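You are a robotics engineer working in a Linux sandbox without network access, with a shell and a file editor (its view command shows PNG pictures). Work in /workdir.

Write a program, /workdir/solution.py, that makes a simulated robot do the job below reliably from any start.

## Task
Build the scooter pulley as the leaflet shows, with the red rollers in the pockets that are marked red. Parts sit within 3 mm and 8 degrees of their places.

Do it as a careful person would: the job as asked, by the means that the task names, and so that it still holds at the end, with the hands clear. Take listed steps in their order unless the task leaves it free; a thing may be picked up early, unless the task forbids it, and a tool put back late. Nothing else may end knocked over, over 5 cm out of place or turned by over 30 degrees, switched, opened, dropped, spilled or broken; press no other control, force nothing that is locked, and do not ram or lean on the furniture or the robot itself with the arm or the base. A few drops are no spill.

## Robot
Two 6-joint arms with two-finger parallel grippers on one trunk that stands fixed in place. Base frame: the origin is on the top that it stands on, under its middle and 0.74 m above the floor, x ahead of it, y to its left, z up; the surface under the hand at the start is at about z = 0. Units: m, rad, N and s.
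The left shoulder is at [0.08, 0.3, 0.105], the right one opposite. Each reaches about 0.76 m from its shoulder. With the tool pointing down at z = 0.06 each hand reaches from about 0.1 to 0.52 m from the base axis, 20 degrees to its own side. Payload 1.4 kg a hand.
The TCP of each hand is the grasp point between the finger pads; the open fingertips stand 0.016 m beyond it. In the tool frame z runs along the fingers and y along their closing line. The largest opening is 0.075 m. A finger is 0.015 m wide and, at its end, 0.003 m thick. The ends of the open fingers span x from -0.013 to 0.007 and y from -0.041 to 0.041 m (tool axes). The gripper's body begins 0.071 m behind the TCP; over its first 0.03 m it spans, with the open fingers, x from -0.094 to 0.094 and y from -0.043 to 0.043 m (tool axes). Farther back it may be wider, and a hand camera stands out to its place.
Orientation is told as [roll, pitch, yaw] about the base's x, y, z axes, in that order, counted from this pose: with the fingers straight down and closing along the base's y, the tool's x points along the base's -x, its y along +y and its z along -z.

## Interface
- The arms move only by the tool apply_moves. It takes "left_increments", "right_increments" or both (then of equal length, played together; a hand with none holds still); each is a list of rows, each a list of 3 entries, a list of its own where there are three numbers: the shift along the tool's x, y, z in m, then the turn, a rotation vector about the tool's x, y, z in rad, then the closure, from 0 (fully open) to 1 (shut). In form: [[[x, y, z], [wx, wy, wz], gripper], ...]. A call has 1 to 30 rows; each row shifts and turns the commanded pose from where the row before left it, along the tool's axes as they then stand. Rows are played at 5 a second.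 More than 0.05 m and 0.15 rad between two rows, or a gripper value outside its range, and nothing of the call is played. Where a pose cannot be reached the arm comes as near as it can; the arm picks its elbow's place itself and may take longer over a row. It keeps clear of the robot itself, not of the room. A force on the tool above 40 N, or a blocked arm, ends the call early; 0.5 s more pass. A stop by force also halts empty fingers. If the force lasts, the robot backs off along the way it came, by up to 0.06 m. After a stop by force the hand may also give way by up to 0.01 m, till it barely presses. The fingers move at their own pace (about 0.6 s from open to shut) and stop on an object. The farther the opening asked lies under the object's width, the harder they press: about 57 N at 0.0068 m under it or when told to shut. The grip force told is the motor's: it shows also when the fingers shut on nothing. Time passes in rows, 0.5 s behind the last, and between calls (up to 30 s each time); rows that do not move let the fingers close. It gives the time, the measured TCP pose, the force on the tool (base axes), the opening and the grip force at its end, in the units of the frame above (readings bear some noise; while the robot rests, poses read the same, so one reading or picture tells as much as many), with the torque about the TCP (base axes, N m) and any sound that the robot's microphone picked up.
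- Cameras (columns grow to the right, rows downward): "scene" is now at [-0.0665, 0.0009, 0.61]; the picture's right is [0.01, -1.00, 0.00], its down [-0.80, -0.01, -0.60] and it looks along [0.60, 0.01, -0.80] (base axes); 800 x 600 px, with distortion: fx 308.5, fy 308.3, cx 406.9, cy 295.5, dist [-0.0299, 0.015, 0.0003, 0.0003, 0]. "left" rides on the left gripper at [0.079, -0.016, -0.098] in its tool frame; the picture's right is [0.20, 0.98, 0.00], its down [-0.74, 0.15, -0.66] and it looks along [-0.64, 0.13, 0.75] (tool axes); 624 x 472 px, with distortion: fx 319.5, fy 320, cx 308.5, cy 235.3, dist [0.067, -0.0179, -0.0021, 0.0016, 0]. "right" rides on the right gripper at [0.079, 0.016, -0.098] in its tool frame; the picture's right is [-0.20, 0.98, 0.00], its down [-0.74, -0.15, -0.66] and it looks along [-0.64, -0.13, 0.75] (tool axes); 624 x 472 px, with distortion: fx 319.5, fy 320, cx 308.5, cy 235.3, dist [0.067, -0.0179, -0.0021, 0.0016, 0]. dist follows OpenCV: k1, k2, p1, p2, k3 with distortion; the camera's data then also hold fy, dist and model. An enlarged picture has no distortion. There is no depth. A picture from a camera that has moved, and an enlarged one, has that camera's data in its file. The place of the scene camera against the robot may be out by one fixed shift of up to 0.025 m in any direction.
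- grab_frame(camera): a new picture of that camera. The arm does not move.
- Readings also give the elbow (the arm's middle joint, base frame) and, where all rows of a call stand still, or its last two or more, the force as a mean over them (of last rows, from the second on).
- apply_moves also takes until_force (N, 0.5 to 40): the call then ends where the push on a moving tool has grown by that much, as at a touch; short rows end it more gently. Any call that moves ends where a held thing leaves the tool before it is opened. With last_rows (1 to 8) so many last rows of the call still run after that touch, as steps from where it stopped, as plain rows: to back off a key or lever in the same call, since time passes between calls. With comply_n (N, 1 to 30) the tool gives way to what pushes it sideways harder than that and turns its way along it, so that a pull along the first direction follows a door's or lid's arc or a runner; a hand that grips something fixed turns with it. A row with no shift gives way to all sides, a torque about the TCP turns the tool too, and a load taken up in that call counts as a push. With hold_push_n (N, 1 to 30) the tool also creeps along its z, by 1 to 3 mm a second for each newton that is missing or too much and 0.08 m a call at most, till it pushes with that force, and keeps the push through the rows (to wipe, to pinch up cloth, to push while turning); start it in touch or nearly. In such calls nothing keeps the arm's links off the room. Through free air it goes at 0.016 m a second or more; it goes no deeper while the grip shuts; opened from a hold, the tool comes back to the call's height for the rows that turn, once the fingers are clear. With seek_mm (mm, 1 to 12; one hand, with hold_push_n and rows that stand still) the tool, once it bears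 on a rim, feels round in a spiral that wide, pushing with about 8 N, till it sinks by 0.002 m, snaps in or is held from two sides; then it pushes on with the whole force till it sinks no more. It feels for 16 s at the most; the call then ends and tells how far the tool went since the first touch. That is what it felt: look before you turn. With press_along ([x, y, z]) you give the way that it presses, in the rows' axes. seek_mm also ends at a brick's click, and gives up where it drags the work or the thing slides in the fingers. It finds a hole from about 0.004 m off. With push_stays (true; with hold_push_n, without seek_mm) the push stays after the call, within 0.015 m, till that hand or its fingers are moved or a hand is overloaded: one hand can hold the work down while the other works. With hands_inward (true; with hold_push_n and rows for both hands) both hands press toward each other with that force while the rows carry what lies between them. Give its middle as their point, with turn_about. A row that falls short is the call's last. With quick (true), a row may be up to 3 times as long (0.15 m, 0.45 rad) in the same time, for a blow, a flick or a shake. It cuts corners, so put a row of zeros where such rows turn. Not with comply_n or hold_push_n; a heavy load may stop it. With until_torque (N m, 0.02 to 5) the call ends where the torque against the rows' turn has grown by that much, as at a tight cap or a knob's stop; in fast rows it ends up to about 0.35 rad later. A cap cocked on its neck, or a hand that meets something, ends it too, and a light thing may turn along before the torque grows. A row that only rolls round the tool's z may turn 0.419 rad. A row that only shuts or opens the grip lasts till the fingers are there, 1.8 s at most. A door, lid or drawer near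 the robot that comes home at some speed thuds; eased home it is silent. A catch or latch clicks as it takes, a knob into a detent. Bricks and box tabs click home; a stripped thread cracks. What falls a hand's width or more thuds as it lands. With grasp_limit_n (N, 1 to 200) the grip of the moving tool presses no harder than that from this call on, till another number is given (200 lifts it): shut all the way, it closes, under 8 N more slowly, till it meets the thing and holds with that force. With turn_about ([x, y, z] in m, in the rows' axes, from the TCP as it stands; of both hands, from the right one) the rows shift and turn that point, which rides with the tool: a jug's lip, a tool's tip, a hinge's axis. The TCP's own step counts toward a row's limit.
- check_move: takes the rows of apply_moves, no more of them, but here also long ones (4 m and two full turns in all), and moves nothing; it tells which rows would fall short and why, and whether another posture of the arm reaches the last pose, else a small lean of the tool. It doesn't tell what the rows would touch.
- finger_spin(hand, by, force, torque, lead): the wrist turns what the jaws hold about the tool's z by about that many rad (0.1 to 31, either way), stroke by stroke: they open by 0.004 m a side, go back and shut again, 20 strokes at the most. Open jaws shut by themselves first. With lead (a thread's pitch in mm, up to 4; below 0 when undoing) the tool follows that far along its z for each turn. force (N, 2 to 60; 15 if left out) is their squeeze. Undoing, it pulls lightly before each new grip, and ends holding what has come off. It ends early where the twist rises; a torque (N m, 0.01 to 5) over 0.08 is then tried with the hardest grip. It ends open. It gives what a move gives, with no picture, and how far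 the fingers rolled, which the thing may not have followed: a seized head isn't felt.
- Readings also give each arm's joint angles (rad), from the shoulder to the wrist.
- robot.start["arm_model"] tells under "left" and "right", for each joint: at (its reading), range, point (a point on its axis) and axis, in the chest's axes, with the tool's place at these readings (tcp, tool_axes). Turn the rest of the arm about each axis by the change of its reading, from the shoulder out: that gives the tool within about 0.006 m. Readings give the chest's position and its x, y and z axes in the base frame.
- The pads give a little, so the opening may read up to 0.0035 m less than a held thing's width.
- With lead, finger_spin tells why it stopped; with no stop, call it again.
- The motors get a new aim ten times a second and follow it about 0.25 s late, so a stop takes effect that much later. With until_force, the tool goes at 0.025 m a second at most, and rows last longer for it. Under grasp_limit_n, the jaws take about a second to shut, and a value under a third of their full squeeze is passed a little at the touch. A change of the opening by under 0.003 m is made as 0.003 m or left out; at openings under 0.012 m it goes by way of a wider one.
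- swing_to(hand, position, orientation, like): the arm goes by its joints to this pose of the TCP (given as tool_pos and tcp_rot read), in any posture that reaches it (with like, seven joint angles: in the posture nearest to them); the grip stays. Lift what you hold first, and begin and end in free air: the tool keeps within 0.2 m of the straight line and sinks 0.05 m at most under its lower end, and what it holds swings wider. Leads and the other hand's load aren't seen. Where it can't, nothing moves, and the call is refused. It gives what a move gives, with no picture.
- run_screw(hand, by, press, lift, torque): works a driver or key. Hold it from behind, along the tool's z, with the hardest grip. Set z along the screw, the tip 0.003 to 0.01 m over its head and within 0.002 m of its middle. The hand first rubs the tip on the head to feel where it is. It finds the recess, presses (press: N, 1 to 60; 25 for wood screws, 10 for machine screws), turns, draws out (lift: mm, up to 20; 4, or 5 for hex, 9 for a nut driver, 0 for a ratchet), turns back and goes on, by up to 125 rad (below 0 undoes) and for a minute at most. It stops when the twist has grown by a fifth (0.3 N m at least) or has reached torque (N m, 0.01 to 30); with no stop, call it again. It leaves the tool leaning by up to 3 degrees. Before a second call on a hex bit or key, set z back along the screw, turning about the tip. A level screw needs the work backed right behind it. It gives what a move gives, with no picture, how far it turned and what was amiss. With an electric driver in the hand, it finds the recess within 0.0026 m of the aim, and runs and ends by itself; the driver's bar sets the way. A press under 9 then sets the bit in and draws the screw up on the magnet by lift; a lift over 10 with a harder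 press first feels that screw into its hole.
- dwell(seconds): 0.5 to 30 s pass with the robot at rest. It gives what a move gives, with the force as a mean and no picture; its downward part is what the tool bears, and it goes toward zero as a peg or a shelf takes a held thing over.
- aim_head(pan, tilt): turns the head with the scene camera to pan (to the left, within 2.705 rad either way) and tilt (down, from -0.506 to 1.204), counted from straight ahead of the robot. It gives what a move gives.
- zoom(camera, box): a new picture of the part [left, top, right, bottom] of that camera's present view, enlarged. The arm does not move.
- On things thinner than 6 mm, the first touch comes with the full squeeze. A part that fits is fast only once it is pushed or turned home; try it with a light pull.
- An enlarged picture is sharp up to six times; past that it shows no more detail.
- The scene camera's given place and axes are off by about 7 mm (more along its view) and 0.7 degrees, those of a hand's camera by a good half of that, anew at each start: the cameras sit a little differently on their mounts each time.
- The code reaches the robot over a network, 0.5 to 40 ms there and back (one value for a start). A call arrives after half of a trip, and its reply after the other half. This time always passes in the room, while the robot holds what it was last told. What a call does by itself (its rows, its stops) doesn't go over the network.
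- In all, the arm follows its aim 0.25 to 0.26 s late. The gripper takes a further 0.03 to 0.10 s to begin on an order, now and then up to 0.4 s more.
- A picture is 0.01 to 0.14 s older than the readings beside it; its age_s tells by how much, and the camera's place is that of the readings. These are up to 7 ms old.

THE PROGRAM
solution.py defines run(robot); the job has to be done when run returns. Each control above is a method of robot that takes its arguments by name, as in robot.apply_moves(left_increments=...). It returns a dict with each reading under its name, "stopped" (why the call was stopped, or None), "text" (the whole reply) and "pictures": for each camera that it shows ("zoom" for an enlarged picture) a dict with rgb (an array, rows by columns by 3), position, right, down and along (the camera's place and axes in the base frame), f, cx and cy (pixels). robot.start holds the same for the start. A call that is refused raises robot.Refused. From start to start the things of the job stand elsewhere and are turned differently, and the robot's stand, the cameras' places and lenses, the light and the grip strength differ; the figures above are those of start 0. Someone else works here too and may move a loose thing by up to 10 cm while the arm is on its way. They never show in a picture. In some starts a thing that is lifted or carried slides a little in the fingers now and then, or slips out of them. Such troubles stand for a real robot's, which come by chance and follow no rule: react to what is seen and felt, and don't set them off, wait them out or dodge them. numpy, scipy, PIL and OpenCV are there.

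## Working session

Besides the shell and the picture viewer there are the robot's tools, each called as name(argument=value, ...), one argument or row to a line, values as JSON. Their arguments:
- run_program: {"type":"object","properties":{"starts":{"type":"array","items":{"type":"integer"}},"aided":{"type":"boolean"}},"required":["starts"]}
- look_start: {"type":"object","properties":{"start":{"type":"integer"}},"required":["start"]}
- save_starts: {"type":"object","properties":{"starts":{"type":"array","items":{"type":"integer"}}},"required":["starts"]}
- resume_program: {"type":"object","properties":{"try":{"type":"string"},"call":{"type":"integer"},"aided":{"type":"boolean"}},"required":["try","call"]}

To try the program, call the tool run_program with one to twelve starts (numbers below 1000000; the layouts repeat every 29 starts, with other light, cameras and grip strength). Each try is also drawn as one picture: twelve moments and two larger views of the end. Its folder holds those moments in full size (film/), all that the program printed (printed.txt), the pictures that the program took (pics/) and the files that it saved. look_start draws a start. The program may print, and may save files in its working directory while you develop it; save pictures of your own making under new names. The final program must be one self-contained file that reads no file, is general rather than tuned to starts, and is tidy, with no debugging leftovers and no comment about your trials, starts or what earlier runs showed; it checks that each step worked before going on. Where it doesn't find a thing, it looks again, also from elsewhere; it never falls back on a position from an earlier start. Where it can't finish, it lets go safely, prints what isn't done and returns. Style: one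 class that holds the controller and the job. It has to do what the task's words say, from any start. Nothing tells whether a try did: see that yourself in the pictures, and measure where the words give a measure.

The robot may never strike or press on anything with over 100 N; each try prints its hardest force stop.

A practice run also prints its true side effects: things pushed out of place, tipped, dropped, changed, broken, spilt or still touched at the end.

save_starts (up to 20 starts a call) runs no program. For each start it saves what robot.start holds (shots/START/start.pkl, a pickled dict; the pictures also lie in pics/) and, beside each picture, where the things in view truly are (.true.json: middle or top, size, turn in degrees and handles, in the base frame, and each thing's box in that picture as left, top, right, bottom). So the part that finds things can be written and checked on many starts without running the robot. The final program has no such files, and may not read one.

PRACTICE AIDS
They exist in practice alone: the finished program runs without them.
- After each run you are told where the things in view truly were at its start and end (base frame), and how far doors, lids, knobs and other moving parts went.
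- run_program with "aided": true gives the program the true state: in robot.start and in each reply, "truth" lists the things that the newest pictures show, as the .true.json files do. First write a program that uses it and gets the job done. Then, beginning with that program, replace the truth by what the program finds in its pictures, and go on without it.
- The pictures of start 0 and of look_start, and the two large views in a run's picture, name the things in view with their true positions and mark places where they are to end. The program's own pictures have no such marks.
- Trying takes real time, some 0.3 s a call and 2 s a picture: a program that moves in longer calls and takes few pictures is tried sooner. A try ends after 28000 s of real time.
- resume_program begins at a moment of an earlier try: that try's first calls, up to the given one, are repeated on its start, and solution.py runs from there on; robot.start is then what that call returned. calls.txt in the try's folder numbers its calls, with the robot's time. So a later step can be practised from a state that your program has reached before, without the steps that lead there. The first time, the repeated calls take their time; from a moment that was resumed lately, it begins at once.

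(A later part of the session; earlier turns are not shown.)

```bash
cd /workdir && cat src/00_header.py src/10_geometry.py src/15_arm.py src/20_shapes.py src/25_parts.py
```

```text
"""Builds the scooter pulley: boss, red rollers, yellow rollers, ramp plate, guide shoes.

The scene camera maps the board. A hand camera then fits edge models of the parts, of the sheave
and of the fingers to its pictures: that calibrates the arm, guides each grasp and each insertion,
and checks the result.
"""
from types import SimpleNamespace as Record

import cv2
import numpy as np
from scipy.optimize import least_squares
from scipy.spatial.transform import Rotation

PIXEL_MIDDLE = 0.5
EDGE_NOISE = 2.0
BOARD_TOP = 0.015
UP = np.array([0.0, 0.0, 1.0])


# ---------------------------------------------------------------- poses

def rot(v):
    """Rotation matrix of a rotation vector."""
    return cv2.Rodrigues(np.asarray(v, float))[0]


def rotvec(R):
    return Rotation.from_matrix(R).as_rotvec()


def rx(a):
    return rot([a, 0, 0])


def ry(a):
    return rot([0, a, 0])


def rz(a):
    return rot([0, 0, a])


def pose(R=None, p=(0, 0, 0)):
    T = np.eye(4)
    if R is not None:
        T[:3, :3] = R
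    T[:3, 3] = p
    return T


def inv(T):
    return pose(T[:3, :3].T, -T[:3, :3].T @ T[:3, 3])


def apply(T, points):
    return np.asarray(points, float) @ T[:3, :3].T + T[:3, 3]


def nudge(T, d):
    """T shifted by d[:3] and turned by d[3:], both in its own axes."""
    return T @ pose(rot(d[3:]), d[:3])


def between(A, B):
    """The nudge that takes A to B."""
    D = inv(A) @ B
    return np.r_[D[:3, 3], rotvec(D[:3, :3])]


def turn_between(A, B):
    return np.arccos(np.clip(((A[..., :3, :3] * B[..., :3, :3]).sum((-1, -2)) - 1) / 2, -1, 1))


def shifted(T, d):
    """T shifted by d in the outer frame."""
    return pose(None, d) @ T


def yaw_of(T):
    return np.arctan2(T[1, 0], T[0, 0])


def wrap(angle, period=2 * np.pi):
    return (angle + period / 2) % period - period / 2


def unit(v):
    return v / np.maximum(np.linalg.norm(v, axis=-1, keepdims=True), 1e-12)


def levelled(T, z):
    return pose(rz(yaw_of(T)), [T[0, 3], T[1, 3], z])


def ball_round(middle, radius):
    """Points on a ball."""
    return middle + radius * unit(np.indices((3, 3, 3)).reshape(3, -1).T - 1.0)


# ---------------------------------------------------------------- the arm's geometry
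# Six angles, zero with the upper arm upright, the forearm level and the tool pointing down:
# turn about z, three pitches about y, a lean about x and the roll about z.

SIDE = {"left": 1, "right": -1}
AXES = (2, 1, 1, 1, 0, 2)
LINKS = np.array([[0.06, 0.3, 0.105], [0.02, 0, 0], [0, 0, 0.264], [0.245, 0, 0.06], [0, 0, -0.074], [0, 0, 0]])
TOOL = pose(np.diag([-1.0, 1.0, -1.0]), [-0.044, 0, -0.1663])
LOWEST = np.array([-2.5, -1.535, -1.535, -3.106, -1.535, -2.059])
HIGHEST = np.array([2.5, 2.059, 1.483, -0.035, 1.535, 2.059])


def axis_turns(axis, angles):
    i, j = (axis + 1) % 3, (axis + 2) % 3
    T = np.zeros(np.shape(angles) + (4, 4))
    T[..., axis, axis] = T[..., 3, 3] = 1
    T[..., i, i] = T[..., j, j] = np.cos(angles)
    T[..., j, i] = np.sin(angles)
    T[..., i, j] = -T[..., j, i]
    return T


def link_frames(hand, angles):
    """The frames of the six links and of the tool, in the base frame."""
    frames, T = [], np.eye(4)
    for k, axis in enumerate(AXES):
        step = axis_turns(axis, np.asarray(angles)[..., k])
        step[..., :3, 3] = LINKS[k] * [1, SIDE[hand], 1]
        T = T @ step
        frames.append(T)
    return frames + [T @ TOOL]


def forward(hand, angles):
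    return link_frames(hand, angles)[-1]


def inverse(hand, T):
    """The angles for tool poses, and how far (rad) they stay inside the limits; below zero: out of reach."""
    W = np.asarray(T) @ inv(TOOL)
    w = W[..., :3, 3] - LINKS[0] * [1, SIDE[hand], 1]
    turn = np.arctan2(w[..., 1], w[..., 0])
    M = axis_turns(2, -turn)[..., :3, :3] @ W[..., :3, :3]
    pitch = np.arctan2(M[..., 0, 2], M[..., 2, 2])
    lean = -np.arcsin(np.clip(M[..., 1, 2], -1, 1))
    roll = np.arctan2(M[..., 1, 0], M[..., 1, 1])
    out = np.hypot(w[..., 0], w[..., 1]) - LINKS[1, 0] - LINKS[4, 2] * np.sin(pitch)
    up = w[..., 2] - LINKS[4, 2] * np.cos(pitch)
    upper, fore = np.linalg.norm(LINKS[2:4], axis=1)
    cosine = (out ** 2 + up ** 2 - upper ** 2 - fore ** 2) / (2 * upper * fore)
    bend = np.arccos(np.clip(cosine, -1, 1))
    shoulder = np.arctan2(out, up) - np.arctan2(fore * np.sin(bend), upper + fore * np.cos(bend))
    elbow = bend - np.arctan2(LINKS[3, 0], LINKS[3, 2])
    angles = np.stack([turn, shoulder, elbow, pitch - shoulder - elbow, lean, roll], -1)
    room = np.minimum(angles - LOWEST, HIGHEST - angles).min(-1)
    return angles, np.minimum(room, 3 * (0.99 - cosine))


def jacobian(hand, angles):
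    """How each joint shifts the TCP and turns the tool, in the base's axes."""
    frames = link_frames(hand, angles)
    axes = np.array([T[:3, axis] for T, axis in zip(frames, AXES)])
    arms = frames[-1][:3, 3] - np.array([T[:3, 3] for T in frames[:6]])
    return np.c_[np.cross(axes, arms), axes].T


def told_angles(state, hand):
    q = np.delete(state[hand + "_joint angles"], 2) - np.array([0, 0, 1, 1, 1, 0]) * np.pi / 2
    return q * [-SIDE[hand], 1, 1, 1, SIDE[hand], SIDE[hand]]


def as_told(angles, hand):
    """Joint angles as the robot counts them."""
    q = angles * [-SIDE[hand], 1, 1, 1, SIDE[hand], SIDE[hand]] + np.array([0, 0, 1, 1, 1, 0]) * np.pi / 2
    return np.insert(q, 2, 0.0).tolist()


def told_pose(state, hand):
    R = Rotation.from_euler("xyz", state[hand + "_tcp_rot"]).as_matrix()
    return pose(R @ TOOL[:3, :3], state[hand + "_tool_pos"])


def upright(yaw):
    """The tool's axes when it points straight down."""
    return rz(yaw) @ TOOL[:3, :3]


# ---------------------------------------------------------------- shapes
# A shape has faces (triangles that hide things), lines (segments that show in a picture)
# and barrels (rising profiles of radius and z, of which only the silhouette shows).

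def shape(faces=(), lines=(), barrels=()):
    return Record(faces=np.reshape(faces, (-1, 3, 3)), lines=np.reshape(lines, (-1, 2, 3)),
                  barrels=list(barrels))


def joined(*shapes):
    return shape(np.concatenate([s.faces for s in shapes]), np.concatenate([s.lines for s in shapes]),
                 [b for s in shapes for b in s.barrels])


def moved(T, s):
    return shape(apply(T, s.faces), apply(T, s.lines), s.barrels)


def around(s, count):
    return joined(*[moved(pose(rz(2 * np.pi * k / count)), s) for k in range(count)])


def path(points, closed=False):
    points = np.asarray(points, float)
    lines = np.stack([points, np.roll(points, -1, 0)], 1)
    return shape(lines=lines if closed else lines[:-1])


def arc(radius, z, start=0.0, end=2 * np.pi, count=72):
    a = np.linspace(start, end, count + 1)
    return np.c_[radius * np.cos(a), radius * np.sin(a), np.full(len(a), z)]


def strip(a, b):
    """The surface between two rows of points."""
    a, b = np.asarray(a, float), np.asarray(b, float)
    return shape(np.r_[np.stack([a[:-1], a[1:], b[1:]], 1), np.stack([a[:-1], b[1:], b[:-1]], 1)])


def fan(points):
    return shape([[points[0], a, b] for a, b in zip(points[1:-1], points[2:])])


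def block(x, y, z, lined=True):
    low = np.array([[x[0], y[0], z[0]], [x[1], y[0], z[0]], [x[1], y[1], z[0]], [x[0], y[1], z[0]]])
    high = low + [0, 0, z[1] - z[0]]
    solid = joined(fan(low), fan(high), strip(np.r_[low, low[:1]], np.r_[high, high[:1]]))
    if not lined:
        return solid
    return joined(solid, path(low, True), path(high, True), shape(lines=np.stack([low, high], 1)))


def turned(profile, count=24):
    """The surface that a profile of (radius, z) sweeps about z."""
    rings = [arc(r, z, count=count) for r, z in profile]
    return joined(*[strip(a, b) for a, b in zip(rings, rings[1:])])


def circles(*rings):
    return joined(*[path(arc(r, z)) for r, z in rings])


def in_metres(s):
    return shape(s.faces / 1000, s.lines / 1000, [np.array(b) / 1000 for b in s.barrels])


# ---------------------------------------------------------------- the things of the job (sizes in mm)

def sheave_shape(marked=()):
    """Pockets lie at multiples of 60 degrees, posts at 30, 150 and 270 degrees."""
    half, top = 7.62, 22.09
    corner = np.array([46.9, half, top])
    wedge = np.array([corner, [half * np.sqrt(3), half, top], rz(np.pi / 3) @ (corner * [1, -1, 1])])
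    sector = joined(path(wedge), strip(wedge, wedge * [1, 1, 0.2]), fan(np.r_[wedge[1:2], arc(47.63, top, 0.16, 0.887, 4)]),
                    path([[28.95, -half, 10.48], [28.95, half, 10.48]]))
    post = moved(pose(rz(np.pi / 6)), block((38, 49.65), (-1.83, 1.83), (top, 43)))
    mark = path([[46.98, -6.87, 24.41], [52, -6.87, 24.41], [52, 6.87, 24.41], [46.98, 6.87, 24.41]], True)
    rim = []
    for k in range(6):
        start, end = 0.166 * (k in marked), np.pi / 3 - 0.166 * ((k + 1) % 6 in marked)
        piece = [path(arc(r, 23.74, start, end, 12)) for r in (47.63, 51.8)] + [mark] * (k in marked)
        rim.append(moved(pose(rz(k * np.pi / 3)), joined(*piece)))
    wall = turned([(51.8, 4), (51.8, 23.74), (47.63, 23.74), (47.63, top)])
    hub = joined(turned([(16.1, 4), (16.1, 26.3), (15.44, 27.16), (12.37, 27.16), (12.37, 4)], 16),
                 circles((15.44, 27.16), (12.37, 27.16)))
    return in_metres(joined(around(sector, 6), around(post, 3), wall, hub, *rim))


def roller_shape():
    profile = [(0, -7), (8.25, -7), (9, -6.25), (9, 6.25), (8.25, 7), (0, 7)]
    return in_metres(joined(turned(profile, 16), shape(barrels=[profile])))


def boss_shape():
    top = [(12, 12.8), (11.05, 14), (8.03, 14), (7.45, 13.4)]
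    profile = [(r, -z) for r, z in top[::-1]] + top
    return in_metres(joined(turned(profile + profile[:1], 16), circles(*profile), shape(barrels=[profile[3:5]])))


def plate_shape():
    radius, half, root = 46, 5.6, 33.6
    start = np.arcsin(half / radius)
    low = np.r_[[[radius * np.cos(start), -half, 0], [root, -half, 0], [root, half, 0]],
                arc(radius, 0, start, 2 * np.pi / 3 - start, 24)]
    high = low + [0, 0, 3]
    coarse = np.r_[0:3, 3:28:4]
    following = [rz(2 * np.pi / 3) @ high[1]]
    third = joined(path(low), path(high), strip(low[coarse], high[coarse]),
                   fan(np.r_[[[0, 0, 3]], high[1:3], following]), fan(np.r_[high[coarse[2:]], following]))
    hub = [(13, 3), (13, 14.3), (12.1, 15), (7.3, 15), (7.3, 0)]
    return in_metres(joined(around(third, 3), turned(hub, 16), circles(hub[0], hub[2], hub[3]), shape(barrels=[hub[:2]])))


def shoe_shape():
    """The opening faces +x, and the narrower foot is at the bottom."""
    pieces = []
    for half, bottom, top in ((7.94, -2.5, 7.45), (5, -7.45, -2.5)):
        side = np.array([[-6.45, half, bottom], [6.45, half, bottom], [6.45, 2.5, bottom], [-3, 2.5, bottom]])
        low = np.r_[side, side[::-1] * [1, -1, 1]]
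        high = low + [0, 0, top - bottom]
        pieces += [path(low, True), shape(lines=np.stack([low, high], 1))] + [path(high, True)] * (top > 0)
        pieces += [block(x, y, (bottom, top), lined=False) for x, y in
                   (((-6.45, -3), (-half, half)), ((-3, 6.45), (2.5, half)), ((-3, 6.45), (-half, -2.5)))]
    return in_metres(joined(*pieces))


def fingers_shape(gap):
    """Both fingers in the tool's frame, at a gap given in metres."""
    corners = np.array([[2, -0.2, 16], [-11.2, 0.05, 15.5], [-46.7, 1.55, -26], [2.2, 1.77, -33],
                        [2, 2.84, 16], [2.1, 7.57, -11.2], [2.2, 16.4, -33]]) + [0, 500 * gap, 0]
    pieces = []
    for side in (1, -1):
        tip, heel, back, root, outer_tip, knee, outer_root = corners * [1, side, 1]
        pieces += [path([root, tip, heel, back]), path([tip, outer_tip, knee, outer_root]), fan([root, tip, heel, back]),
                   fan([root, tip, outer_tip, knee, outer_root]), fan([back, heel, outer_tip, knee, outer_root])]
    return in_metres(joined(*pieces, block((-95, 8), (-62, 62), (-110, -40), lined=False)))


BOARD_HALF = np.array([0.36, 0.14])
BOARD = path(BOARD_HALF[[0, 1, 1]] * [[-1, -1, 0], [1, -1, 0], [1, 1, 0], [-1, 1, 0]], True)
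LEAFLET = in_metres(path([[-210, -96, 0], [210, -96, 0], [210, 52, 265], [-210, 52, 265]], True))


def spins(count, flips=1):
    return np.array([pose(rz(2 * np.pi * k / count) @ rx(np.pi * j)) for j in range(flips) for k in range(count)])


def rest(R, height, turns):
    """A way to lie on a level: the part's axes, the height of its origin and the yaws that look different."""
    return Record(R=R, height=height / 1000, yaws=np.radians(turns))


ROLLER_RESTS = [rest(rx(np.pi / 2), 9, range(0, 180, 15)), rest(np.eye(3), 7, [0])]
SHOE_RESTS = [rest(R, height, range(0, 360, 15)) for R, height in (
    (np.eye(3), 7.5), (ry(np.pi / 2), 6.5), (ry(-np.pi / 2), 6.5), (rx(np.pi / 2), 8), (rx(-np.pi / 2), 8), (rx(np.pi), 7.5))]

# alike: the turns that leave the part as it is; size: the radius of a ball round it;
# enough: the quality at which a fit is believed; spans: the lines along which fingers can hold it, with its width there.
X, Y, Z = np.eye(3)
BOSS = Record(name="boss", count=1, shape=boss_shape(), colour=None, alike=spins(24, 2), size=0.018, enough=0.5,
              rests=[rest(np.eye(3), 14, [0]), rest(rx(np.pi / 2), 12, range(0, 180, 12))], spans=[(X, 24), (Z, 28)])
RED = Record(name="red roller", count=3, shape=roller_shape(), colour="red", alike=spins(36, 2), size=0.011, enough=0.3,
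             rests=ROLLER_RESTS, spans=[(X, 18), (Z, 14)])
YELLOW = Record(**{**vars(RED), "name": "yellow roller", "colour": "yellow"})
PLATE = Record(name="ramp plate", count=1, shape=plate_shape(), colour=None, alike=spins(3), size=0.046, enough=0.45,
               rests=[rest(np.eye(3), height, range(0, 120, 6)) for height in (7, 0)],
               spans=[(line, 26) for line in arc(1, 0, 0, np.pi / 4, 3)])
SHOE = Record(name="guide shoe", count=3, shape=shoe_shape(), colour="blue", alike=spins(1), size=0.012, enough=0.3,
              rests=SHOE_RESTS, spans=[(X, 13), (Y, 16), (Z, 15)])
KINDS = (BOSS, RED, YELLOW, PLATE, SHOE)
```

```bash
cd /workdir && cat src/30_vision.py src/40_finding.py
```

```text
# ---------------------------------------------------------------- pictures

def view_of(picture):
    """A picture with its lens, and the camera's pose as the robot tells it."""
    axes = np.column_stack([picture["right"], picture["down"], picture["along"]])
    told = pose(Rotation.from_matrix(axes).as_matrix(), picture["position"])
    return Record(rgb=picture["rgb"], f=np.array([picture["f"], picture.get("fy", picture["f"])]),
                  centre=np.array([picture["cx"], picture["cy"]]) - PIXEL_MIDDLE,
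                  dist=np.asarray(picture.get("dist", np.zeros(5)), float),
                  size=np.array(picture["rgb"].shape[1::-1]),
                  told=told, camera=told, screens=np.zeros((0, 3, 3)), slopes={})


def project(view, points):
    """Pixels of points that are given in the camera's axes."""
    points = np.asarray(points, float)
    x, y = np.moveaxis(points[..., :2] / np.maximum(points[..., 2:], 1e-3), -1, 0)
    k1, k2, p1, p2, _ = view.dist
    r2 = np.minimum(x * x + y * y, 3.0)
    radial = 1 + k1 * r2 + k2 * r2 * r2
    u = x * radial + 2 * p1 * x * y + p2 * (r2 + 2 * x * x)
    v = y * radial + 2 * p2 * x * y + p1 * (r2 + 2 * y * y)
    return np.stack([u, v], -1) * view.f + view.centre


def rays(view, pixels):
    """Directions, in the camera's axes, of the lines of sight through pixels."""
    flat = (np.reshape(pixels, (-1, 1, 2)) - view.centre) / view.f
    flat = cv2.undistortPoints(flat, np.eye(3), view.dist)[:, 0]
    return np.c_[flat, np.ones(len(flat))]


def onto_level(view, camera, pixels, z):
    """Where the lines of sight through pixels meet the level z."""
    d = rays(view, pixels) @ camera[:3, :3].T
    return camera[:3, 3] + d * ((z - camera[2, 3]) / np.minimum(d[:, 2], -1e-3))[:, None]


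def inside(view, pixels, margin=0.0):
    return np.all((pixels >= margin) & (pixels <= view.size - 1 - margin), -1)


def sample(image, pixels):
    pixels = np.asarray(pixels, np.float32)
    return cv2.remap(image, pixels[..., 0], pixels[..., 1], cv2.INTER_LINEAR, borderMode=cv2.BORDER_REPLICATE)


def slopes(view, blur):
    """How brightness and two hues change along the columns and the rows, in units of the grain."""
    if blur not in view.slopes:
        r, g, b = np.moveaxis(np.log(view.rgb.astype(np.float32) + 25), -1, 0)
        image = cv2.GaussianBlur(np.dstack([(r + 2 * g + b) / 4, 0.8 * (r - b), 0.8 * (r + b - 2 * g)]), (0, 0), blur)
        gx, gy = (cv2.Sobel(image, cv2.CV_32F, i, 1 - i) for i in (1, 0))
        grain = np.median(np.sqrt((gx[::3, ::3] ** 2 + gy[::3, ::3] ** 2).sum(-1))) + 0.02 / blur
        view.slopes[blur] = gx / grain, gy / grain
    return view.slopes[blur]


def hidden(points, faces, slack=0.0006):
    """Which points lie behind a face; all in the camera's axes."""
    out = np.zeros(len(points), bool)
    faces = faces[(faces[:, :, 2] > 0.005).all(1)]
    if not len(faces) or not len(points):
        return out
    a, b, c = faces.transpose(1, 0, 2)
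    sides = np.stack([np.cross(b, c), np.cross(c, a), np.cross(a, b)])
    volume = np.einsum("ij,ij->i", a, sides[0])
    keep = np.abs(volume) > 1e-13
    sides = (sides[:, keep] / volume[keep, None]).astype(np.float32)
    near = (points - slack * unit(points)).astype(np.float32)
    w = sides @ near.T
    return ((w.min(0) > 0) & (w.sum(0) > 1)).any(0)


def silhouette(profile, eye):
    """The lines along which a round body turns away from the eye."""
    far, side = max(np.hypot(eye[0], eye[1]), 1e-6), np.arctan2(eye[1], eye[0])
    (r, z), (dr, dz) = profile[:-1].T, np.diff(profile, axis=0).T
    half = np.arccos(np.clip((dz * r + dr * (eye[2] - z)) / (np.maximum(dz, 1e-9) * far), -1, 1))
    lines = []
    for a in (side + half, side - half):
        for k in range(len(half)):
            if 0 < half[k] < np.pi:
                lines.append([[[q * np.cos(a[k]), q * np.sin(a[k]), h] for q, h in profile[k:k + 2]]])
            if k and half[k] != half[k - 1]:
                lines.append(path(arc(r[k], z[k], a[k - 1], a[k], 24)).lines)
    return lines


def outline(s, eye, step):
    """Points and directions along the lines of a shape, as seen from eye; in the shape's axes."""
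    lines = np.concatenate([s.lines] + [line for profile in s.barrels for line in silhouette(profile, eye)])
    along = lines[:, 1] - lines[:, 0]
    length = np.linalg.norm(along, axis=1)
    ends = np.cumsum(length)
    at = np.arange(step / 2, ends[-1], step)
    i = np.searchsorted(ends, at)
    return lines[i, 1] - along[i] * ((ends[i] - at) / length[i])[:, None], along[i] / length[i, None]


def seen_outline(view, s, T, screens, step):
    """The part of the outline that shows when the shape stands at T in the camera's axes."""
    points, along = outline(s, inv(T)[:3, 3], step)
    there = apply(T, points)
    keep = inside(view, project(view, there), 4) & (there[:, 2] > 0.02)
    keep &= np.linalg.norm(np.cross(unit(there), along @ T[:3, :3].T), axis=1) > 0.25
    keep[keep] = ~hidden(there[keep], apply(T, s.faces))
    if screens is not None:
        keep[keep] = ~hidden(there[keep], screens)
    return points[keep], along[keep]


def pixels_and_normals(view, T, points, along):
    pixels = project(view, apply(T, points))
    tangent = unit(project(view, apply(T, points + 1e-4 * along)) - pixels)
    return pixels, np.c_[tangent[:, 1], -tangent[:, 0]]


def edge_strength(view, blur, pixels, normals):
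    """How much the picture looks like an edge across the normals, in units of the grain."""
    gx, gy = (sample(g, pixels) for g in slopes(view, blur))
    nx, ny = normals[..., :1, None], normals[..., 1:, None]
    across = np.linalg.norm(gx * nx + gy * ny, axis=-1)
    lengthwise = np.linalg.norm(gx * ny - gy * nx, axis=-1)
    return np.maximum(across - lengthwise, 0)


def edge_peaks(view, blur, pixels, normals, reach):
    """Offsets of the edges along each normal, and their weights."""
    offsets = np.linspace(-reach, reach, 41)
    e = edge_strength(view, blur, pixels[:, None] + offsets[None, :, None] * normals[:, None], normals)
    left, mid, right = e[:, :-2], e[:, 1:-1], e[:, 2:]
    peak = (mid >= left) & (mid > right)
    bend = np.where(peak, 2 * mid - left - right, 1)
    at = offsets[1:-1] + np.where(peak, (right - left) / (2 * bend), 0) * (offsets[1] - offsets[0])
    return at, peak * mid ** 2 / (mid ** 2 + 4) * np.sqrt(np.minimum(mid, 25) / 4)


def fit_pose(view, s, T, prior, screens=None, spreads=(0.0012, 0.0007, 0.0004, 0.00025), step=0.0008):
    """Moves a shape from T (camera's axes) till its lines lie on the picture's edges.

    prior is the information matrix of a nudge from T. The result holds the pose, the
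    information that the picture gave and the share of the outline that found an edge.
    """
    start = T
    scale = view.f[0] / T[2, 3]
    result = Record(T=T, info=np.zeros((6, 6)), share=0.0, count=0, misfit=np.inf)
    for spread in spreads:
        sigma = max(spread * scale, 0.7)
        blur = 1.0 if sigma < 2.2 else 1.6 if sigma < 5 else 3.0
        points, along = seen_outline(view, s, T, screens, step)
        if len(points) < 12:
            return result
        pixels, normals = pixels_and_normals(view, T, points, along)
        at, weight = edge_peaks(view, blur, pixels, normals, 3.5 * sigma)
        J = np.stack([((project(view, apply(nudge(T, d), points)) - pixels) * normals).sum(1) / 1e-5
                      for d in 1e-5 * np.eye(6)], 1)
        off, d = between(start, T), np.zeros(6)
        for _ in range(8):
            gap = at - (J @ d)[:, None]
            w = weight * np.exp(-0.5 * (gap / sigma) ** 2)
            total = w.sum(1)
            trust = total / (total + 0.25)
            pull = (w * gap).sum(1) / (total + 1e-9)
            info = (J.T * trust) @ J / (EDGE_NOISE * sigma) ** 2
            d += np.linalg.solve(info + prior, J.T @ (trust * pull) / (EDGE_NOISE * sigma) ** 2 - prior @ (off + d))
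        T = nudge(T, d)
    moved_by = between(start, T)
    return Record(T=T, info=info, share=float(trust.mean()), count=len(points), misfit=float(moved_by @ prior @ moved_by),
                  points=points, along=along, trust=trust, pull=pull)


def loose(shift, turn):
    """Information matrix for spreads of a shift (m) and a turn (rad); each one number or three."""
    return np.diag(1 / np.r_[np.broadcast_to(shift, 3), np.broadcast_to(turn, 3)] ** 2)


def edge_maps(view, blur):
    """For twelve directions of the normal, how edge-like each pixel is, from 0 to 1."""
    if ("maps", blur) not in view.slopes:
        gx, gy = slopes(view, blur)
        xx, xy, yy = (gx * gx).sum(-1), (gx * gy).sum(-1), (gy * gy).sum(-1)
        turns = np.arange(12) * np.pi / 12
        across = [np.sqrt(np.abs(c * c * xx + 2 * c * s * xy + s * s * yy))
                  for c, s in zip(np.cos(turns).tolist(), np.sin(turns).tolist())]
        edges = [np.maximum(across[k] - across[k - 6], 0) for k in range(12)]
        view.slopes["maps", blur] = [np.pad((e / (e + 4))[1:-1, 1:-1], 1) for e in edges]
    return view.slopes["maps", blur]


def edge_score(view, pitch, pixels, normals):
    """Mean edge-likeness of an outline (rows) in each of many placings (columns) that lie pitch pixels apart."""
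    maps = edge_maps(view, 1.0 if pitch < 1.5 else 1.6 if pitch < 3 else 3.0)
    turn = np.round(np.arctan2(normals[:, 1], normals[:, 0]) / np.pi * 12).astype(int) % 12
    return sum(sample(maps[k], pixels[turn == k]).sum(0) for k in np.unique(turn)) / len(pixels)


def slide_search(view, s, T, reach, screens=None, step=0.001, grid=0.0005):
    """Slides the outline over the picture, up to reach (m) each way: the best pose and its score."""
    points, along = seen_outline(view, s, T, screens, step)
    if len(points) < 12:
        return T, 0.0
    scale = view.f[0] / T[2, 3]
    pixels, normals = pixels_and_normals(view, T, points, along)
    pitch = max(grid * scale, 1.0)
    line = np.arange(-reach * scale, reach * scale + pitch, pitch)
    shifts = np.stack(np.meshgrid(line, line), -1).reshape(-1, 2)
    score = edge_score(view, pitch, pixels[:, None] + shifts[None], normals)
    sight = unit(rays(view, project(view, T[:3, 3]) + shifts[np.argmax(score)])[0])
    return pose(T[:3, :3], sight * np.linalg.norm(T[:3, 3])), float(score.max())


# ---------------------------------------------------------------- finding things in a picture
# view.camera is the camera's pose in the room, view.screens are the faces known to stand in the way.

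def colour_mask(view, colour, distance):
    """The pixels of a colour; the pale glint across a yellow roller at that distance is filled in."""
    if colour not in view.slopes:
        r, g, b = np.moveaxis(np.log(cv2.GaussianBlur(view.rgb.astype(np.float32), (0, 0), 0.7) + 10), -1, 0)
        if colour == "red":
            mask = (r - g > 0.62) & (g - b < 0.55 * (r - g))
        elif colour == "yellow":
            mask = (g - b > 0.78) & (r - g < 0.45 * (g - b))
            glint = np.ones((2 * int(0.004 * view.f[0] / distance) + 1,) * 2, np.uint8)
            mask = cv2.morphologyEx(mask.astype(np.uint8), cv2.MORPH_CLOSE, glint) & (g - b > 0.4)
        else:
            mask = (b - r > 0.42) & (b - g > 0.2)
        view.slopes[colour] = mask.astype(np.uint8)
    return view.slopes[colour]


def painted(view, faces):
    """The pixels that faces, given in the camera's axes, cover."""
    mask = np.zeros(view.rgb.shape[:2], np.uint8)
    corners = np.round(16 * project(view, faces[(faces[:, :, 2] > 0.005).all(1)])).astype(np.int32)
    for triangle in corners:
        cv2.fillConvexPoly(mask, triangle, 1, shift=4)
    return mask


def colour_match(view, kind, T):
    """How well, from 0 to 1, a part at T (camera's axes) and the patch of its colour cover each other."""
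    body = painted(view, apply(T, kind.shape.faces))
    near = cv2.dilate(body, np.ones((3, 3), np.uint8), iterations=int(0.003 * view.f[0] / T[2, 3]) + 1)
    rows, columns = np.nonzero(near)
    pick = slice(None, None, len(rows) // 1500 + 1)
    rows, columns = rows[pick], columns[pick]
    if len(rows) < 10:
        return 0.0
    coloured, covered = colour_mask(view, kind.colour, T[2, 3])[rows, columns] > 0, body[rows, columns] > 0
    front = unit(rays(view, np.c_[columns, rows])) * (np.linalg.norm(T[:3, 3]) - 0.3 * kind.size)
    shown = coloured | ~hidden(front, view.screens)
    return (coloured & covered).sum() / max(((coloured | covered) & shown).sum(), 1)


def level_prior(T, shift=0.01, height=0.002, tilt=0.01, yaw=0.3):
    """Information, for nudges of T (room's axes), that it stays on its level."""
    turn = np.kron(np.eye(2), T[:3, :3])
    return turn.T @ loose([shift, shift, height], [tilt, tilt, yaw]) @ turn


def level_search(view, s, T, reach, step, grid=0.0007):
    """Shifts a shape on its level (room's axes), up to reach each way: the best score and its pose."""
    into = inv(view.camera)
    points, along = seen_outline(view, s, into @ T, view.screens, step)
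    if len(points) < 12:
        return 0.0, T
    scale = view.f[0] / (into @ T)[2, 3]
    grid = max(1.2 / scale, grid)
    line = np.arange(-reach, reach + grid / 2, grid)
    shifts = np.stack(np.meshgrid(line, line, [0]), -1).reshape(-1, 3)
    pixels, normals = pixels_and_normals(view, into @ T, points, along)
    flow = np.stack([project(view, apply(into @ shifted(T, d), points)) - pixels for d in 1e-3 * np.eye(3)], 1) / 1e-3
    score = edge_score(view, grid * scale, pixels[:, None] + shifts @ flow, normals)
    return float(score.max()), shifted(T, shifts[np.argmax(score)])


def fit_in_room(view, s, T, prior, coarse=0.0012):
    """fit_pose for a pose in the room's axes; the result also holds the pose in the camera's axes."""
    seen = inv(view.camera) @ T
    step = max(0.0008, 1.5 * seen[2, 3] / view.f[0])
    fit = fit_pose(view, s, seen, prior, view.screens, np.geomspace(coarse, 0.00022, 4 + (coarse > 0.0015)), step)
    fit.seen, fit.T = fit.T, view.camera @ fit.T
    return fit


def best_fit(view, s, guesses, reach, keep=3, **level):
    """Fits of the guesses whose outlines suit the picture best after a search on their level."""
    step = max(0.0012, np.ptp(s.faces[..., 0]) / 30)
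    ranked = sorted((level_search(view, s, T, reach, step) for T in guesses), key=lambda found: -found[0])
    return [fit_in_room(view, s, T, level_prior(T, **level), 0.0016) for _, T in ranked[:keep]]


def best_slide(view, s, T, reach):
    """A fit for a camera whose own pose is known only roughly."""
    slides = []
    for yaw in np.array([-2, -1, 0, 1, 2]) * (0.02 + reach):
        seen = inv(view.camera) @ T @ pose(rz(yaw))
        slides += [slide_search(view, s, pose(seen[:3, :3], seen[:3, 3] * (1 + more * reach)), reach, None, 0.004, 0.0012)
                   for more in (-1.6, -0.8, 0, 0.8, 1.6)]
    fits = [fit_in_room(view, s, view.camera @ seen, loose(0.02, 0.1), 0.0025)
            for seen, _ in sorted(slides, key=lambda found: -found[1])[:4]]
    return max(fits, key=lambda fit: fit.share)


def rate(view, kind, fit):
    """Gives a fit its quality: from its edges and, for coloured parts, from its colour."""
    fit.quality = fit.share
    if kind.colour and fit.count:
        fit.quality = np.sqrt(fit.share) * colour_match(view, kind, fit.seen) ** 2
    return fit


def spot(view, kind, pixel, rests, level=BOARD_TOP):
    """The best fit of a part that lies, in any of its ways, on a level at about this pixel."""
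    fits = []
    for way in rests:
        middle = onto_level(view, view.camera, pixel, level + way.height)[0]
        guesses = [pose(rz(yaw) @ way.R, middle) for yaw in way.yaws]
        for fit in best_fit(view, kind.shape, guesses, 0.003 if kind.colour else 0.012, height=0.003):
            rate(view, kind, fit).quality -= 0.04 * (way is not kind.rests[0])
            fits.append(fit)
    return max(fits, key=lambda fit: fit.quality)


def on_board(board, points, margin=0.0):
    return np.all(np.abs(apply(inv(board), points)[..., :2]) < BOARD_HALF + margin, -1)


def board_spots(board, apart):
    """The middles of cells that cover the board."""
    x, y = (np.linspace(-half, half, 2 * int(np.ceil(2 * half / apart)) + 1)[1::2] for half in BOARD_HALF)
    return apply(board, np.stack(np.meshgrid(x, y, [0]), -1).reshape(-1, 3))


def from_above(view, image, middle, reach, grid):
    """An image as it lies on the level of middle: the cells' places and what they show."""
    line = np.arange(-reach, reach, grid)
    places = middle + np.stack(np.meshgrid(line, line, [0]), -1)[:, :, 0]
    there = apply(inv(view.camera), places)
    pixels = project(view, there)
    return places, sample(image, pixels), inside(view, pixels) & (there[..., 2] > 0.5 * np.abs(there[..., :2]).max(-1))


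def peaks(places, score, apart, count):
    """The places of the highest scores that lie some cells apart."""
    top = (score == cv2.dilate(score, np.ones((2 * apart + 1,) * 2, np.uint8))) & (score > 0)
    return places[top][np.argsort(-score[top])[:count]]


def grey_discs(view, level, count):
    """Places where something grey, of the size of the sheave or the plate, has light wood round it."""
    grid = 0.004
    wood = view.rgb[..., 1].astype(np.float32) - view.rgb[..., 2]
    places, wood, shown = from_above(view, wood, np.array([0.3, 0, level]), 0.7, grid)
    middle = cv2.filter2D(wood, -1, (lambda disc: disc / disc.sum())(cv2.circle(np.zeros((21, 21)), (10, 10), 10, 1, -1)))
    wood = cv2.blur(wood, (5, 5))
    ring = [np.roll(wood, tuple(np.round(d[:2]).astype(int)), (0, 1)) for d in arc(0.072 / grid, 0, count=12)[1:]]
    return peaks(places, (np.percentile(ring, 35, axis=0) - middle).astype(np.float32) * shown, 10, count)


def candidates(view, kind, board, rests):
    """Pixels at which such a part may lie on or beside the board."""
    into = inv(view.camera)
    if kind is PLATE:
        places = grey_discs(view, BOARD_TOP + 0.008, 3)
    elif kind is BOSS:
        cells = board_spots(board, 0.06)
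        cells = cells[inside(view, project(view, apply(into, cells)))]
        found = [level_search(view, kind.shape, pose(rz(yaw) @ way.R, cell + way.height * UP), 0.042, 0.003, 0.0012)
                 for way in rests for yaw in way.yaws for cell in cells]
        places = np.reshape([T[:3, 3] for _, T in sorted(found, key=lambda f: -f[0])], (-1, 3))
    else:
        distance = apply(into, onto_level(view, view.camera, view.size / 2, BOARD_TOP))[0, 2]
        mask = cv2.morphologyEx(colour_mask(view, kind.colour, distance), cv2.MORPH_CLOSE, np.ones((5, 5), np.uint8))
        stats = cv2.connectedComponentsWithStats(mask)[2]
        places = onto_level(view, view.camera, stats[:, :2] + (stats[:, 2:4] - 1) / 2, BOARD_TOP + 0.008)
        area = stats[:, 4] * (apply(into, places)[:, 2] / view.f[0] / kind.size) ** 2
        places = places[(area > 0.5) & (area < 5)]
    return project(view, apply(into, places[on_board(board, places, 0.0)]))


def marked_pockets(view, seen):
    """Which of the six pockets have a red mark on the rim."""
    marks = apply(seen, arc(0.0495, 0.0244, count=6)[:6])
    r, g, _ = sample(cv2.blur(np.log(view.rgb.astype(np.float32) + 10), (3, 3)), project(view, marks)[None])[0].T
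    return [k for k in range(6) if r[k] - g[k] > np.min(r - g) + 0.4]


def find_board(view, sheave):
    """The board's pose; its fixture holds the sheave a little off its middle."""
    guesses = [pose(rz(yaw), sheave[:3, 3]) @ pose(None, [0, 0.02, 0]) for yaw in np.radians(np.arange(0, 360, 1.5))]
    _, T = max((level_search(view, BOARD, T, 0.005, 0.012) for T in guesses), key=lambda found: found[0])
    return fit_in_room(view, BOARD, T, level_prior(T, height=0.003), 0.006)


def find_leaflet(view, board):
    """The pose of the leaflet's stand, which is behind the board."""
    guesses = [board @ pose(rz(yaw), [x, 0.26, -BOARD_TOP]) for x in np.arange(-0.2, 0.21, 0.04) for yaw in (-0.04, 0, 0.04)]
    _, T = max((level_search(view, LEAFLET, T, 0.025, 0.01) for T in guesses), key=lambda found: found[0])
    return fit_in_room(view, LEAFLET, T, level_prior(T, height=0.003), 0.006)
```

```bash
cd /workdir && cat src/50_room.py src/55_grasps.py
```

```text
# ---------------------------------------------------------------- where the hand truly is
# arm.errors: six joint offsets, six sags per N m, a nudge of the tool and a shift of the arm's foot.

ERROR_SPREADS = np.r_[0.03, 0.012, 0.012, 0.04, 0.04, 0.04, 0.001, 0.002, 0.002, 0.01, 0.01, 0.01,
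                      0.004, 0.002, 0.002, 0.008, 0.008, 0.008, 0.02, 0.02, 0.002]
MASSES = ((1, [0, 0, 0.13], 1.47), (2, [0.12, 0, 0.055], 0.98), (3, [0.03, 0, -0.06], 0.47),
          (4, [0, 0, -0.03], 0.4), (5, [0, 0, -0.09], 0.6))


def joint_errors(arm, angles):
    frames = link_frames(arm.name, angles)
    loads = np.zeros(np.shape(angles))
    for link, middle, mass in MASSES:
        at = frames[link][..., :3, :] @ np.r_[middle, 1]
        for k, T in enumerate(frames[:link + 1]):
            loads[..., k] += (np.cross(at - T[..., :3, 3], -9.81 * mass * UP) * T[..., :3, AXES[k]]).sum(-1)
    return arm.errors[:6] + loads * arm.errors[6:12]


def tool_at(arm, angles):
    """The tool's pose in the room when the joints read these angles."""
    T = forward(arm.name, angles + joint_errors(arm, angles))
    return shifted(nudge(T, arm.errors[12:18]), arm.errors[18:])


def angles_for(arm, T):
    """The readings that put the tool at T in the room, and how far they stay inside the limits."""
    true, room = inverse(arm.name, shifted(T, -arm.errors[18:]) @ inv(nudge(np.eye(4), arm.errors[12:18])))
    angles = true - joint_errors(arm, true - arm.errors[:6])
    return angles, np.minimum(room + 0.05, inverse(arm.name, forward(arm.name, angles))[1])


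def calibrated(arm, sights, sheave):
    """The errors that best explain sights of the sheave: pairs of readings and of its pose in the camera."""
    angles = np.array([a for a, _ in sights])

    def misses(errors):
        tools = tool_at(Record(name=arm.name, errors=errors), angles)
        miss = np.array([between(sheave, T @ arm.eye @ seen) for T, (_, seen) in zip(tools, sights)])
        return np.r_[(miss / np.repeat([0.0005, 0.003], 3)).ravel(), errors / ERROR_SPREADS]

    return least_squares(misses, arm.errors, x_scale=ERROR_SPREADS, loss="soft_l1", f_scale=3).x


def lifted(hand, angles, height, tilt=2.0):
    """The angles with the TCP straight above; the tool tilts outward (rad/m), which keeps it in reach."""
    T = forward(hand, angles)
    T[..., :3, :3] = forward(hand, angles - [0, tilt * height, 0, 0, 0, 0])[..., :3, :3]
    return inverse(hand, shifted(T, height * UP))[0]


def raised(hand, angles, height):
    """The angles with the TCP straight above, and the tool tilted no more than the joints' limits ask."""
    options = np.array([lifted(hand, angles, height, tilt) for tilt in (0, 1, 2, 3)])
    return options[np.argmax(np.minimum(inverse(hand, forward(hand, options))[1], 0.02))]


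def run_up(hand, angles, height):
    """Angles a little above, from which every joint has to slide to get back: a joint that sticks can't be aimed."""
    back, J = raised(hand, angles, height) - angles, jacobian(hand, angles)
    least = np.array([0.008, 0.016, 0.01, 0.01, 0.014, 0.01])
    ways = np.r_[1, np.sign(back[1:4]), -np.sign(J[:2, 0] @ J[:2, 4]), -np.sign(angles[5])]
    return angles + np.where(np.abs(back) < least, ways * least, back)


# ---------------------------------------------------------------- keeping clear
# The robot is a set of balls (x, y, z, radius); small things are upright pillars (x, y, top, radius).

LINK_BALLS = ((1, [[0, 0, z, 0.04] for z in (0.06, 0.11, 0.16, 0.21)]),
              (2, [[0, 0, 0, 0.055], [0.04, 0, 0.05, 0.045]] + [[x, 0, 0.06, 0.04] for x in (0.1, 0.15, 0.2)]),
              (3, [[0, 0, 0, 0.048], [0.06, 0, -0.03, 0.042], [0.065, 0, -0.074, 0.045], [0, 0, -0.074, 0.044]]))
FINGER_BALLS = np.array([[0.5, 1.5, 14.5, 1.5], [-4.6, 1.5, 14.3, 1.5], [-9.7, 1.5, 14, 1.5], [-0.5, 2.3, 5, 2.5],
                         [-9, 2.3, 5, 2.5], [-17, 2.3, 5, 2.5], [-1.5, 3.5, -7, 3.5], [-14, 3.5, -7, 3.5],
                         [-26, 3.5, -7, 3.5], [-4, 7, -24, 7], [-20, 7, -24, 7], [-37, 7, -24, 7], [-62, 9, -41, 8]])


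def hand_balls(hand, gap):
    """The balls of the hand in the tool's frame, the fingers first."""
    finger = FINGER_BALLS + [0, 500 * gap, 0, 0]
    body = np.array([[x, max(500 * gap + 10, 28), -58, 19] for x in (-76, -44, -10)])
    rest_of_it = [[-76, 0, -60, 19], [-10, 0, -60, 19], [-44, 0, -90, 36], [-44, 0, -125, 36],
                  [20, -6 * SIDE[hand], -92, 14], [52, -12 * SIDE[hand], -100, 14], [88, -18 * SIDE[hand], -108, 26]]
    return np.r_[finger, finger * [1, -1, 1, 1], body, body * [1, -1, 1, 1], rest_of_it] / 1000


def carried(T, balls):
    """Balls as they ride with poses T."""
    balls = np.asarray(balls, float)
    middles = balls[:, :3] @ np.swapaxes(T[..., :3, :3], -1, -2) + T[..., None, :3, 3]
    return np.concatenate([middles, np.broadcast_to(balls[:, 3:], middles.shape[:-1] + (1,))], -1)


def arm_balls(arm, angles, gap):
    """The balls of the links and those of the hand, in the room."""
    frames = link_frames(arm.name, angles + arm.errors[:6])
    links = [carried(shifted(frames[link], arm.errors[18:]), balls) for link, balls in LINK_BALLS]
    return np.concatenate(links, -2), carried(tool_at(arm, angles), hand_balls(arm.name, gap))


def off_balls(balls, others):
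    apart = np.linalg.norm(balls[..., :, None, :3] - others[..., None, :, :3], axis=-1)
    return (apart - balls[..., :, None, 3] - others[..., None, :, 3]).min((-1, -2))


def off_pillars(balls, pillars):
    d = balls[..., None, :3] - pillars[:, :3]
    beside, above = np.hypot(d[..., 0], d[..., 1]) - pillars[:, 3], d[..., 2]
    apart = np.where((beside > 0) & (above > 0), np.hypot(beside, above), np.maximum(beside, above))
    return (apart - balls[..., None, 3]).min((-1, -2))


def off_leaflet(balls, leaflet):
    """Clearance from the leaflet's stand and from the wall behind it."""
    x, y, z = np.moveaxis(apply(inv(leaflet), balls[..., :3]), -1, 0)
    out = np.stack([np.abs(x) - 0.21, z - 0.265, 0.488 * z - 0.873 * (y + 0.096)])
    stand = np.linalg.norm(np.maximum(out, 0), axis=0) + np.minimum(out.max(0), 0)
    return (np.minimum(stand, 0.11 - y) - balls[..., 3]).min(-1) - 0.005


def pillars_round(radius, start, count, top, size):
    return np.c_[arc(radius, top, start, start + 2 * np.pi, count)[1:], np.full(count, size)] / 1000


SHEAVE_PILLARS = np.r_[[[0, 0, 0.0225, 0.052], [0, 0, 0.028, 0.016]], pillars_round(40.5, np.pi / 6, 3, 43, 3),
                       pillars_round(47, np.pi / 6, 3, 43, 3)]
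BOARD_PILLARS = np.r_[pillars_round(60, np.pi / 4, 4, 14, 12) - [0, 0.02, 0, 0], [[-0.135, 0.025, 0.008, 0.007]]]
HOLDERS = np.array([[-235, 35, 7, 25]] + [[side * x, -85, 3, 13] for side in (1, -1) for x in (125, 180, 235)]) / 1000


def part_pillars(kind, T):
    if kind is PLATE:
        return carried(T, [[0, 0, 0.003, 0.046], [0, 0, 0.015, 0.013]])
    corners = kind.shape.faces.reshape(-1, 3) @ T[:3, :3].T
    return np.r_[T[:3, 3] + corners[:, 2].max() * UP, np.hypot(*corners[:, :2].T).max()][None]


def eased(count):
    """Shares of the way, row by row, for a move that starts and ends gently."""
    return (1 - np.cos(np.pi * np.arange(1, count + 1) / count))[:, None] / 2


def curve(start, via, end, shares):
    """Angles on the parabola that runs from start through via to end."""
    return start + shares * (end - start) + 4 * shares * (1 - shares) * (via - (start + end) / 2)[..., None, :]


def paced(hand, start, end, stride, via=None):
    """The fewest rows of angles from start to end in which no step is longer than stride or turns too far."""
    via = (start + end) / 2 if via is None else via
    for count in range(2, 200):
        angles = curve(start, via, end, eased(count))
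        T = forward(hand, np.r_[[start], angles])
        turns = turn_between(T[1:], T[:-1])
        if np.linalg.norm(np.diff(T[:, :3, 3], axis=0), axis=1).max() < stride and turns.max() < 0.14:
            break
    return angles


# ---------------------------------------------------------------- grasps and seats

FINGERTIP = np.array([-0.0046, 0, 0.0158])
PITCHES = np.radians(np.arange(-49, 50, 7))
HOVER = 0.03
CRUISE = 0.11
PLATE_HEIGHT = 0.028
RELAY_COST = 4.0


def grasp(yaw, pitch, height):
    """The tool's pose over a part's origin, with the middle of the fingertips at that height."""
    R = upright(yaw) @ ry(pitch)
    return pose(R, height * UP - R @ FINGERTIP)


def grasps_of(kind):
    """The tool's poses in a part's frame (but for the turns that leave the part as it is), and the width held."""
    if kind is BOSS:
        return np.array([grasp(0, pitch, 0.004) for pitch in PITCHES]), 0.024
    if kind is PLATE:
        return np.array([grasp(yaw, pitch, 0.007 + 0.004 * abs(pitch))
                         for yaw in np.radians(range(0, 120, 12)) for pitch in PITCHES]), 0.026
    if kind is SHOE:
        return np.array([grasp(yaw, pitch, 0.0005 + 0.003 * abs(pitch)) for yaw in (0, np.pi) for pitch in PITCHES]), 0.016
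    return np.array([pose(rx(np.pi / 2)) @ shifted(grasp(0, 0, -0.0005), [0.001, 0, 0])]), 0.014


def carrying_grasps(part):
    """Tool poses (room's axes) that take a part any way it lies, though not fit for its seat: pairs of poses and width."""
    kind, turns = part.kind, (part.T @ part.kind.alike)[:, :3, :3]
    middle = apply(part.T, 0.011 * UP * (kind is PLATE))
    ground = apply(part.T, kind.shape.faces)[..., 2].min() + 0.003 * (kind is PLATE)
    families = []
    for line, width in kind.spans:
        lines = np.r_[turns @ line, -turns @ line]
        lines = lines[np.abs(lines[:, 2]) < 0.2]
        poses = []
        for yaw in np.unique(np.round(np.arctan2(-lines[:, 0], lines[:, 1]) / 0.03)) * 0.03:
            for pitch in np.radians(np.arange(-70, 71, 7)):
                T = shifted(grasp(yaw, pitch, 0), middle) @ pose(None, 0.003 * UP)
                corner = apply(T, FINGERTIP)[2] - 0.0066 * abs(np.sin(pitch))
                poses.append(shifted(T, max(ground + 0.002 - corner, 0) * UP))
        families += [(np.array(poses), width / 1000)] * bool(poses)
    return families


def quarter_turns(kind, way):
    """How many quarter turns a way to lie is from the one in which the part is picked up for its seat."""
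    return round(np.arccos(np.clip(way.R[2] @ kind.rests[0].R[2], -1, 1)) / (np.pi / 2))


def righting_costs(kind, grasps):
    """How far from its proper way to lie a part stays when it is set down from these grasps (part's frame)."""
    costs = []
    for way in kind.rests:
        ups = way.R[2] @ kind.alike[:, :3, :3]
        tilt = np.arccos(np.clip(-grasps[:, :3, 2] @ ups.T, -1, 1))
        level = np.abs(grasps[:, :3, 1] @ ups.T) < 0.25
        costs.append(np.where(level & (tilt < 0.87), 2 * tilt ** 2 + 6 * quarter_turns(kind, way), 15 + tilt).min(1))
    return np.min(costs, 0)


def cheapest(arm, part, T, cost, width, direct):
    """The plan to take a part at the cheapest of the tool poses T; an arm that is yet to be calibrated costs more."""
    best = np.unravel_index(np.argmin(cost), cost.shape)
    return Record(cost=cost[best] + 1.5 * (not arm.calibrated), arm=arm, part=part, grasp=inv(part.T) @ T[best],
                  width=width, direct=direct)


def seat(kind, turn, radii, heights, slack, play, R=None):
    """A part's place in the sheave's frame, at a turn in degrees; all lengths in mm.

    radii: where the part's origin goes in and where it ends.
    heights: where it is lined up, where the seat has caught it, where it is let go and where it ends.
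    slack: the shifts outward, sideways and up and the three turns (degrees) that pass in lining it up.
    play: how far the part may be taken to lie off its end, sideways and in height, when it is looked at.
    """
    axes = pose(rz(np.radians(turn))) @ pose(None, [radii[0] / 1000, 0, 0])
    entry, caught, release, home = np.array(heights) / 1000
    return Record(kind=kind, axes=axes, T=axes @ pose(R), entry=entry, caught=caught, release=release,
                  home=axes @ pose(R, [(radii[1] - radii[0]) / 1000, 0, home]), play=np.array(play) / 1000,
                  slack=np.r_[np.array(slack[:3]) / 1000, np.radians(slack[3:])])


def seats_of(marked):
    seats = [seat(BOSS, 0, (0, 0), (43.2, 34, 28, 14), (0.7, 0.7, 9, 2, 2, 90), (0.1, 4))]
    seats += [seat(RED if k in marked else YELLOW, 60 * k, (27.5, 25.4), (33.1, 28.6, 25.5, 19), (2, 0.7, 9, 3, 90, 3),
                   (2, 1), rx(np.pi / 2)) for k in range(6)]
    seats += [seat(PLATE, 30, (0, 0), (29, 29, 29, 28), (0.35, 0.35, 1.8, 1.5, 1.5, 0.35), (2, 4))]
    return seats + [seat(SHOE, turn, (39.5, 40.5), (52.5, 35.6, 33, 33.5), (1.1, 0.7, 9, 2.5, 3, 2.5), (1, 4))
                    for turn in (30, 150, 270)]


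def off_seat(place, target, T):
    """Where a part at T (sheave's frame) is, and how it is turned from its target, in the seat's axes."""
    into = inv(place.axes)
    return np.r_[(into @ T)[:3, 3], into[:3, :3] @ rotvec(T[:3, :3] @ target[:3, :3].T)]


def seated(place, T):
    """Whether a part at T (sheave's frame) sits in its seat."""
    turn = turn_between(T @ place.kind.alike, place.home).min()
    return np.linalg.norm((T - place.home)[:3, 3].clip([-1, -1, 0])) < 0.0024 and turn < np.radians(9)


def notch_offset(plate, place):
    """How far outward and sideways the plate's notch lies from the middle of a shoe's seat."""
    notches = apply(inv(place.home) @ plate, arc(0.0405, 0, count=3))[:, :2]
    return notches[np.argmin(np.hypot(*notches.T))]


def notch_fits(plate, place):
    outward, sideways = notch_offset(plate, place)
    return outward < 0.0007 and abs(sideways) < 0.00095


def load_balls(kind, held):
    """The balls of a held part in the tool's frame."""
    if kind is PLATE:
        return carried(held, np.c_[np.r_[arc(0.041, 0, count=16), arc(0.02, 0, count=6)], np.full(24, 0.006)])
    return carried(held, [[0, 0, 0, kind.size]])
```

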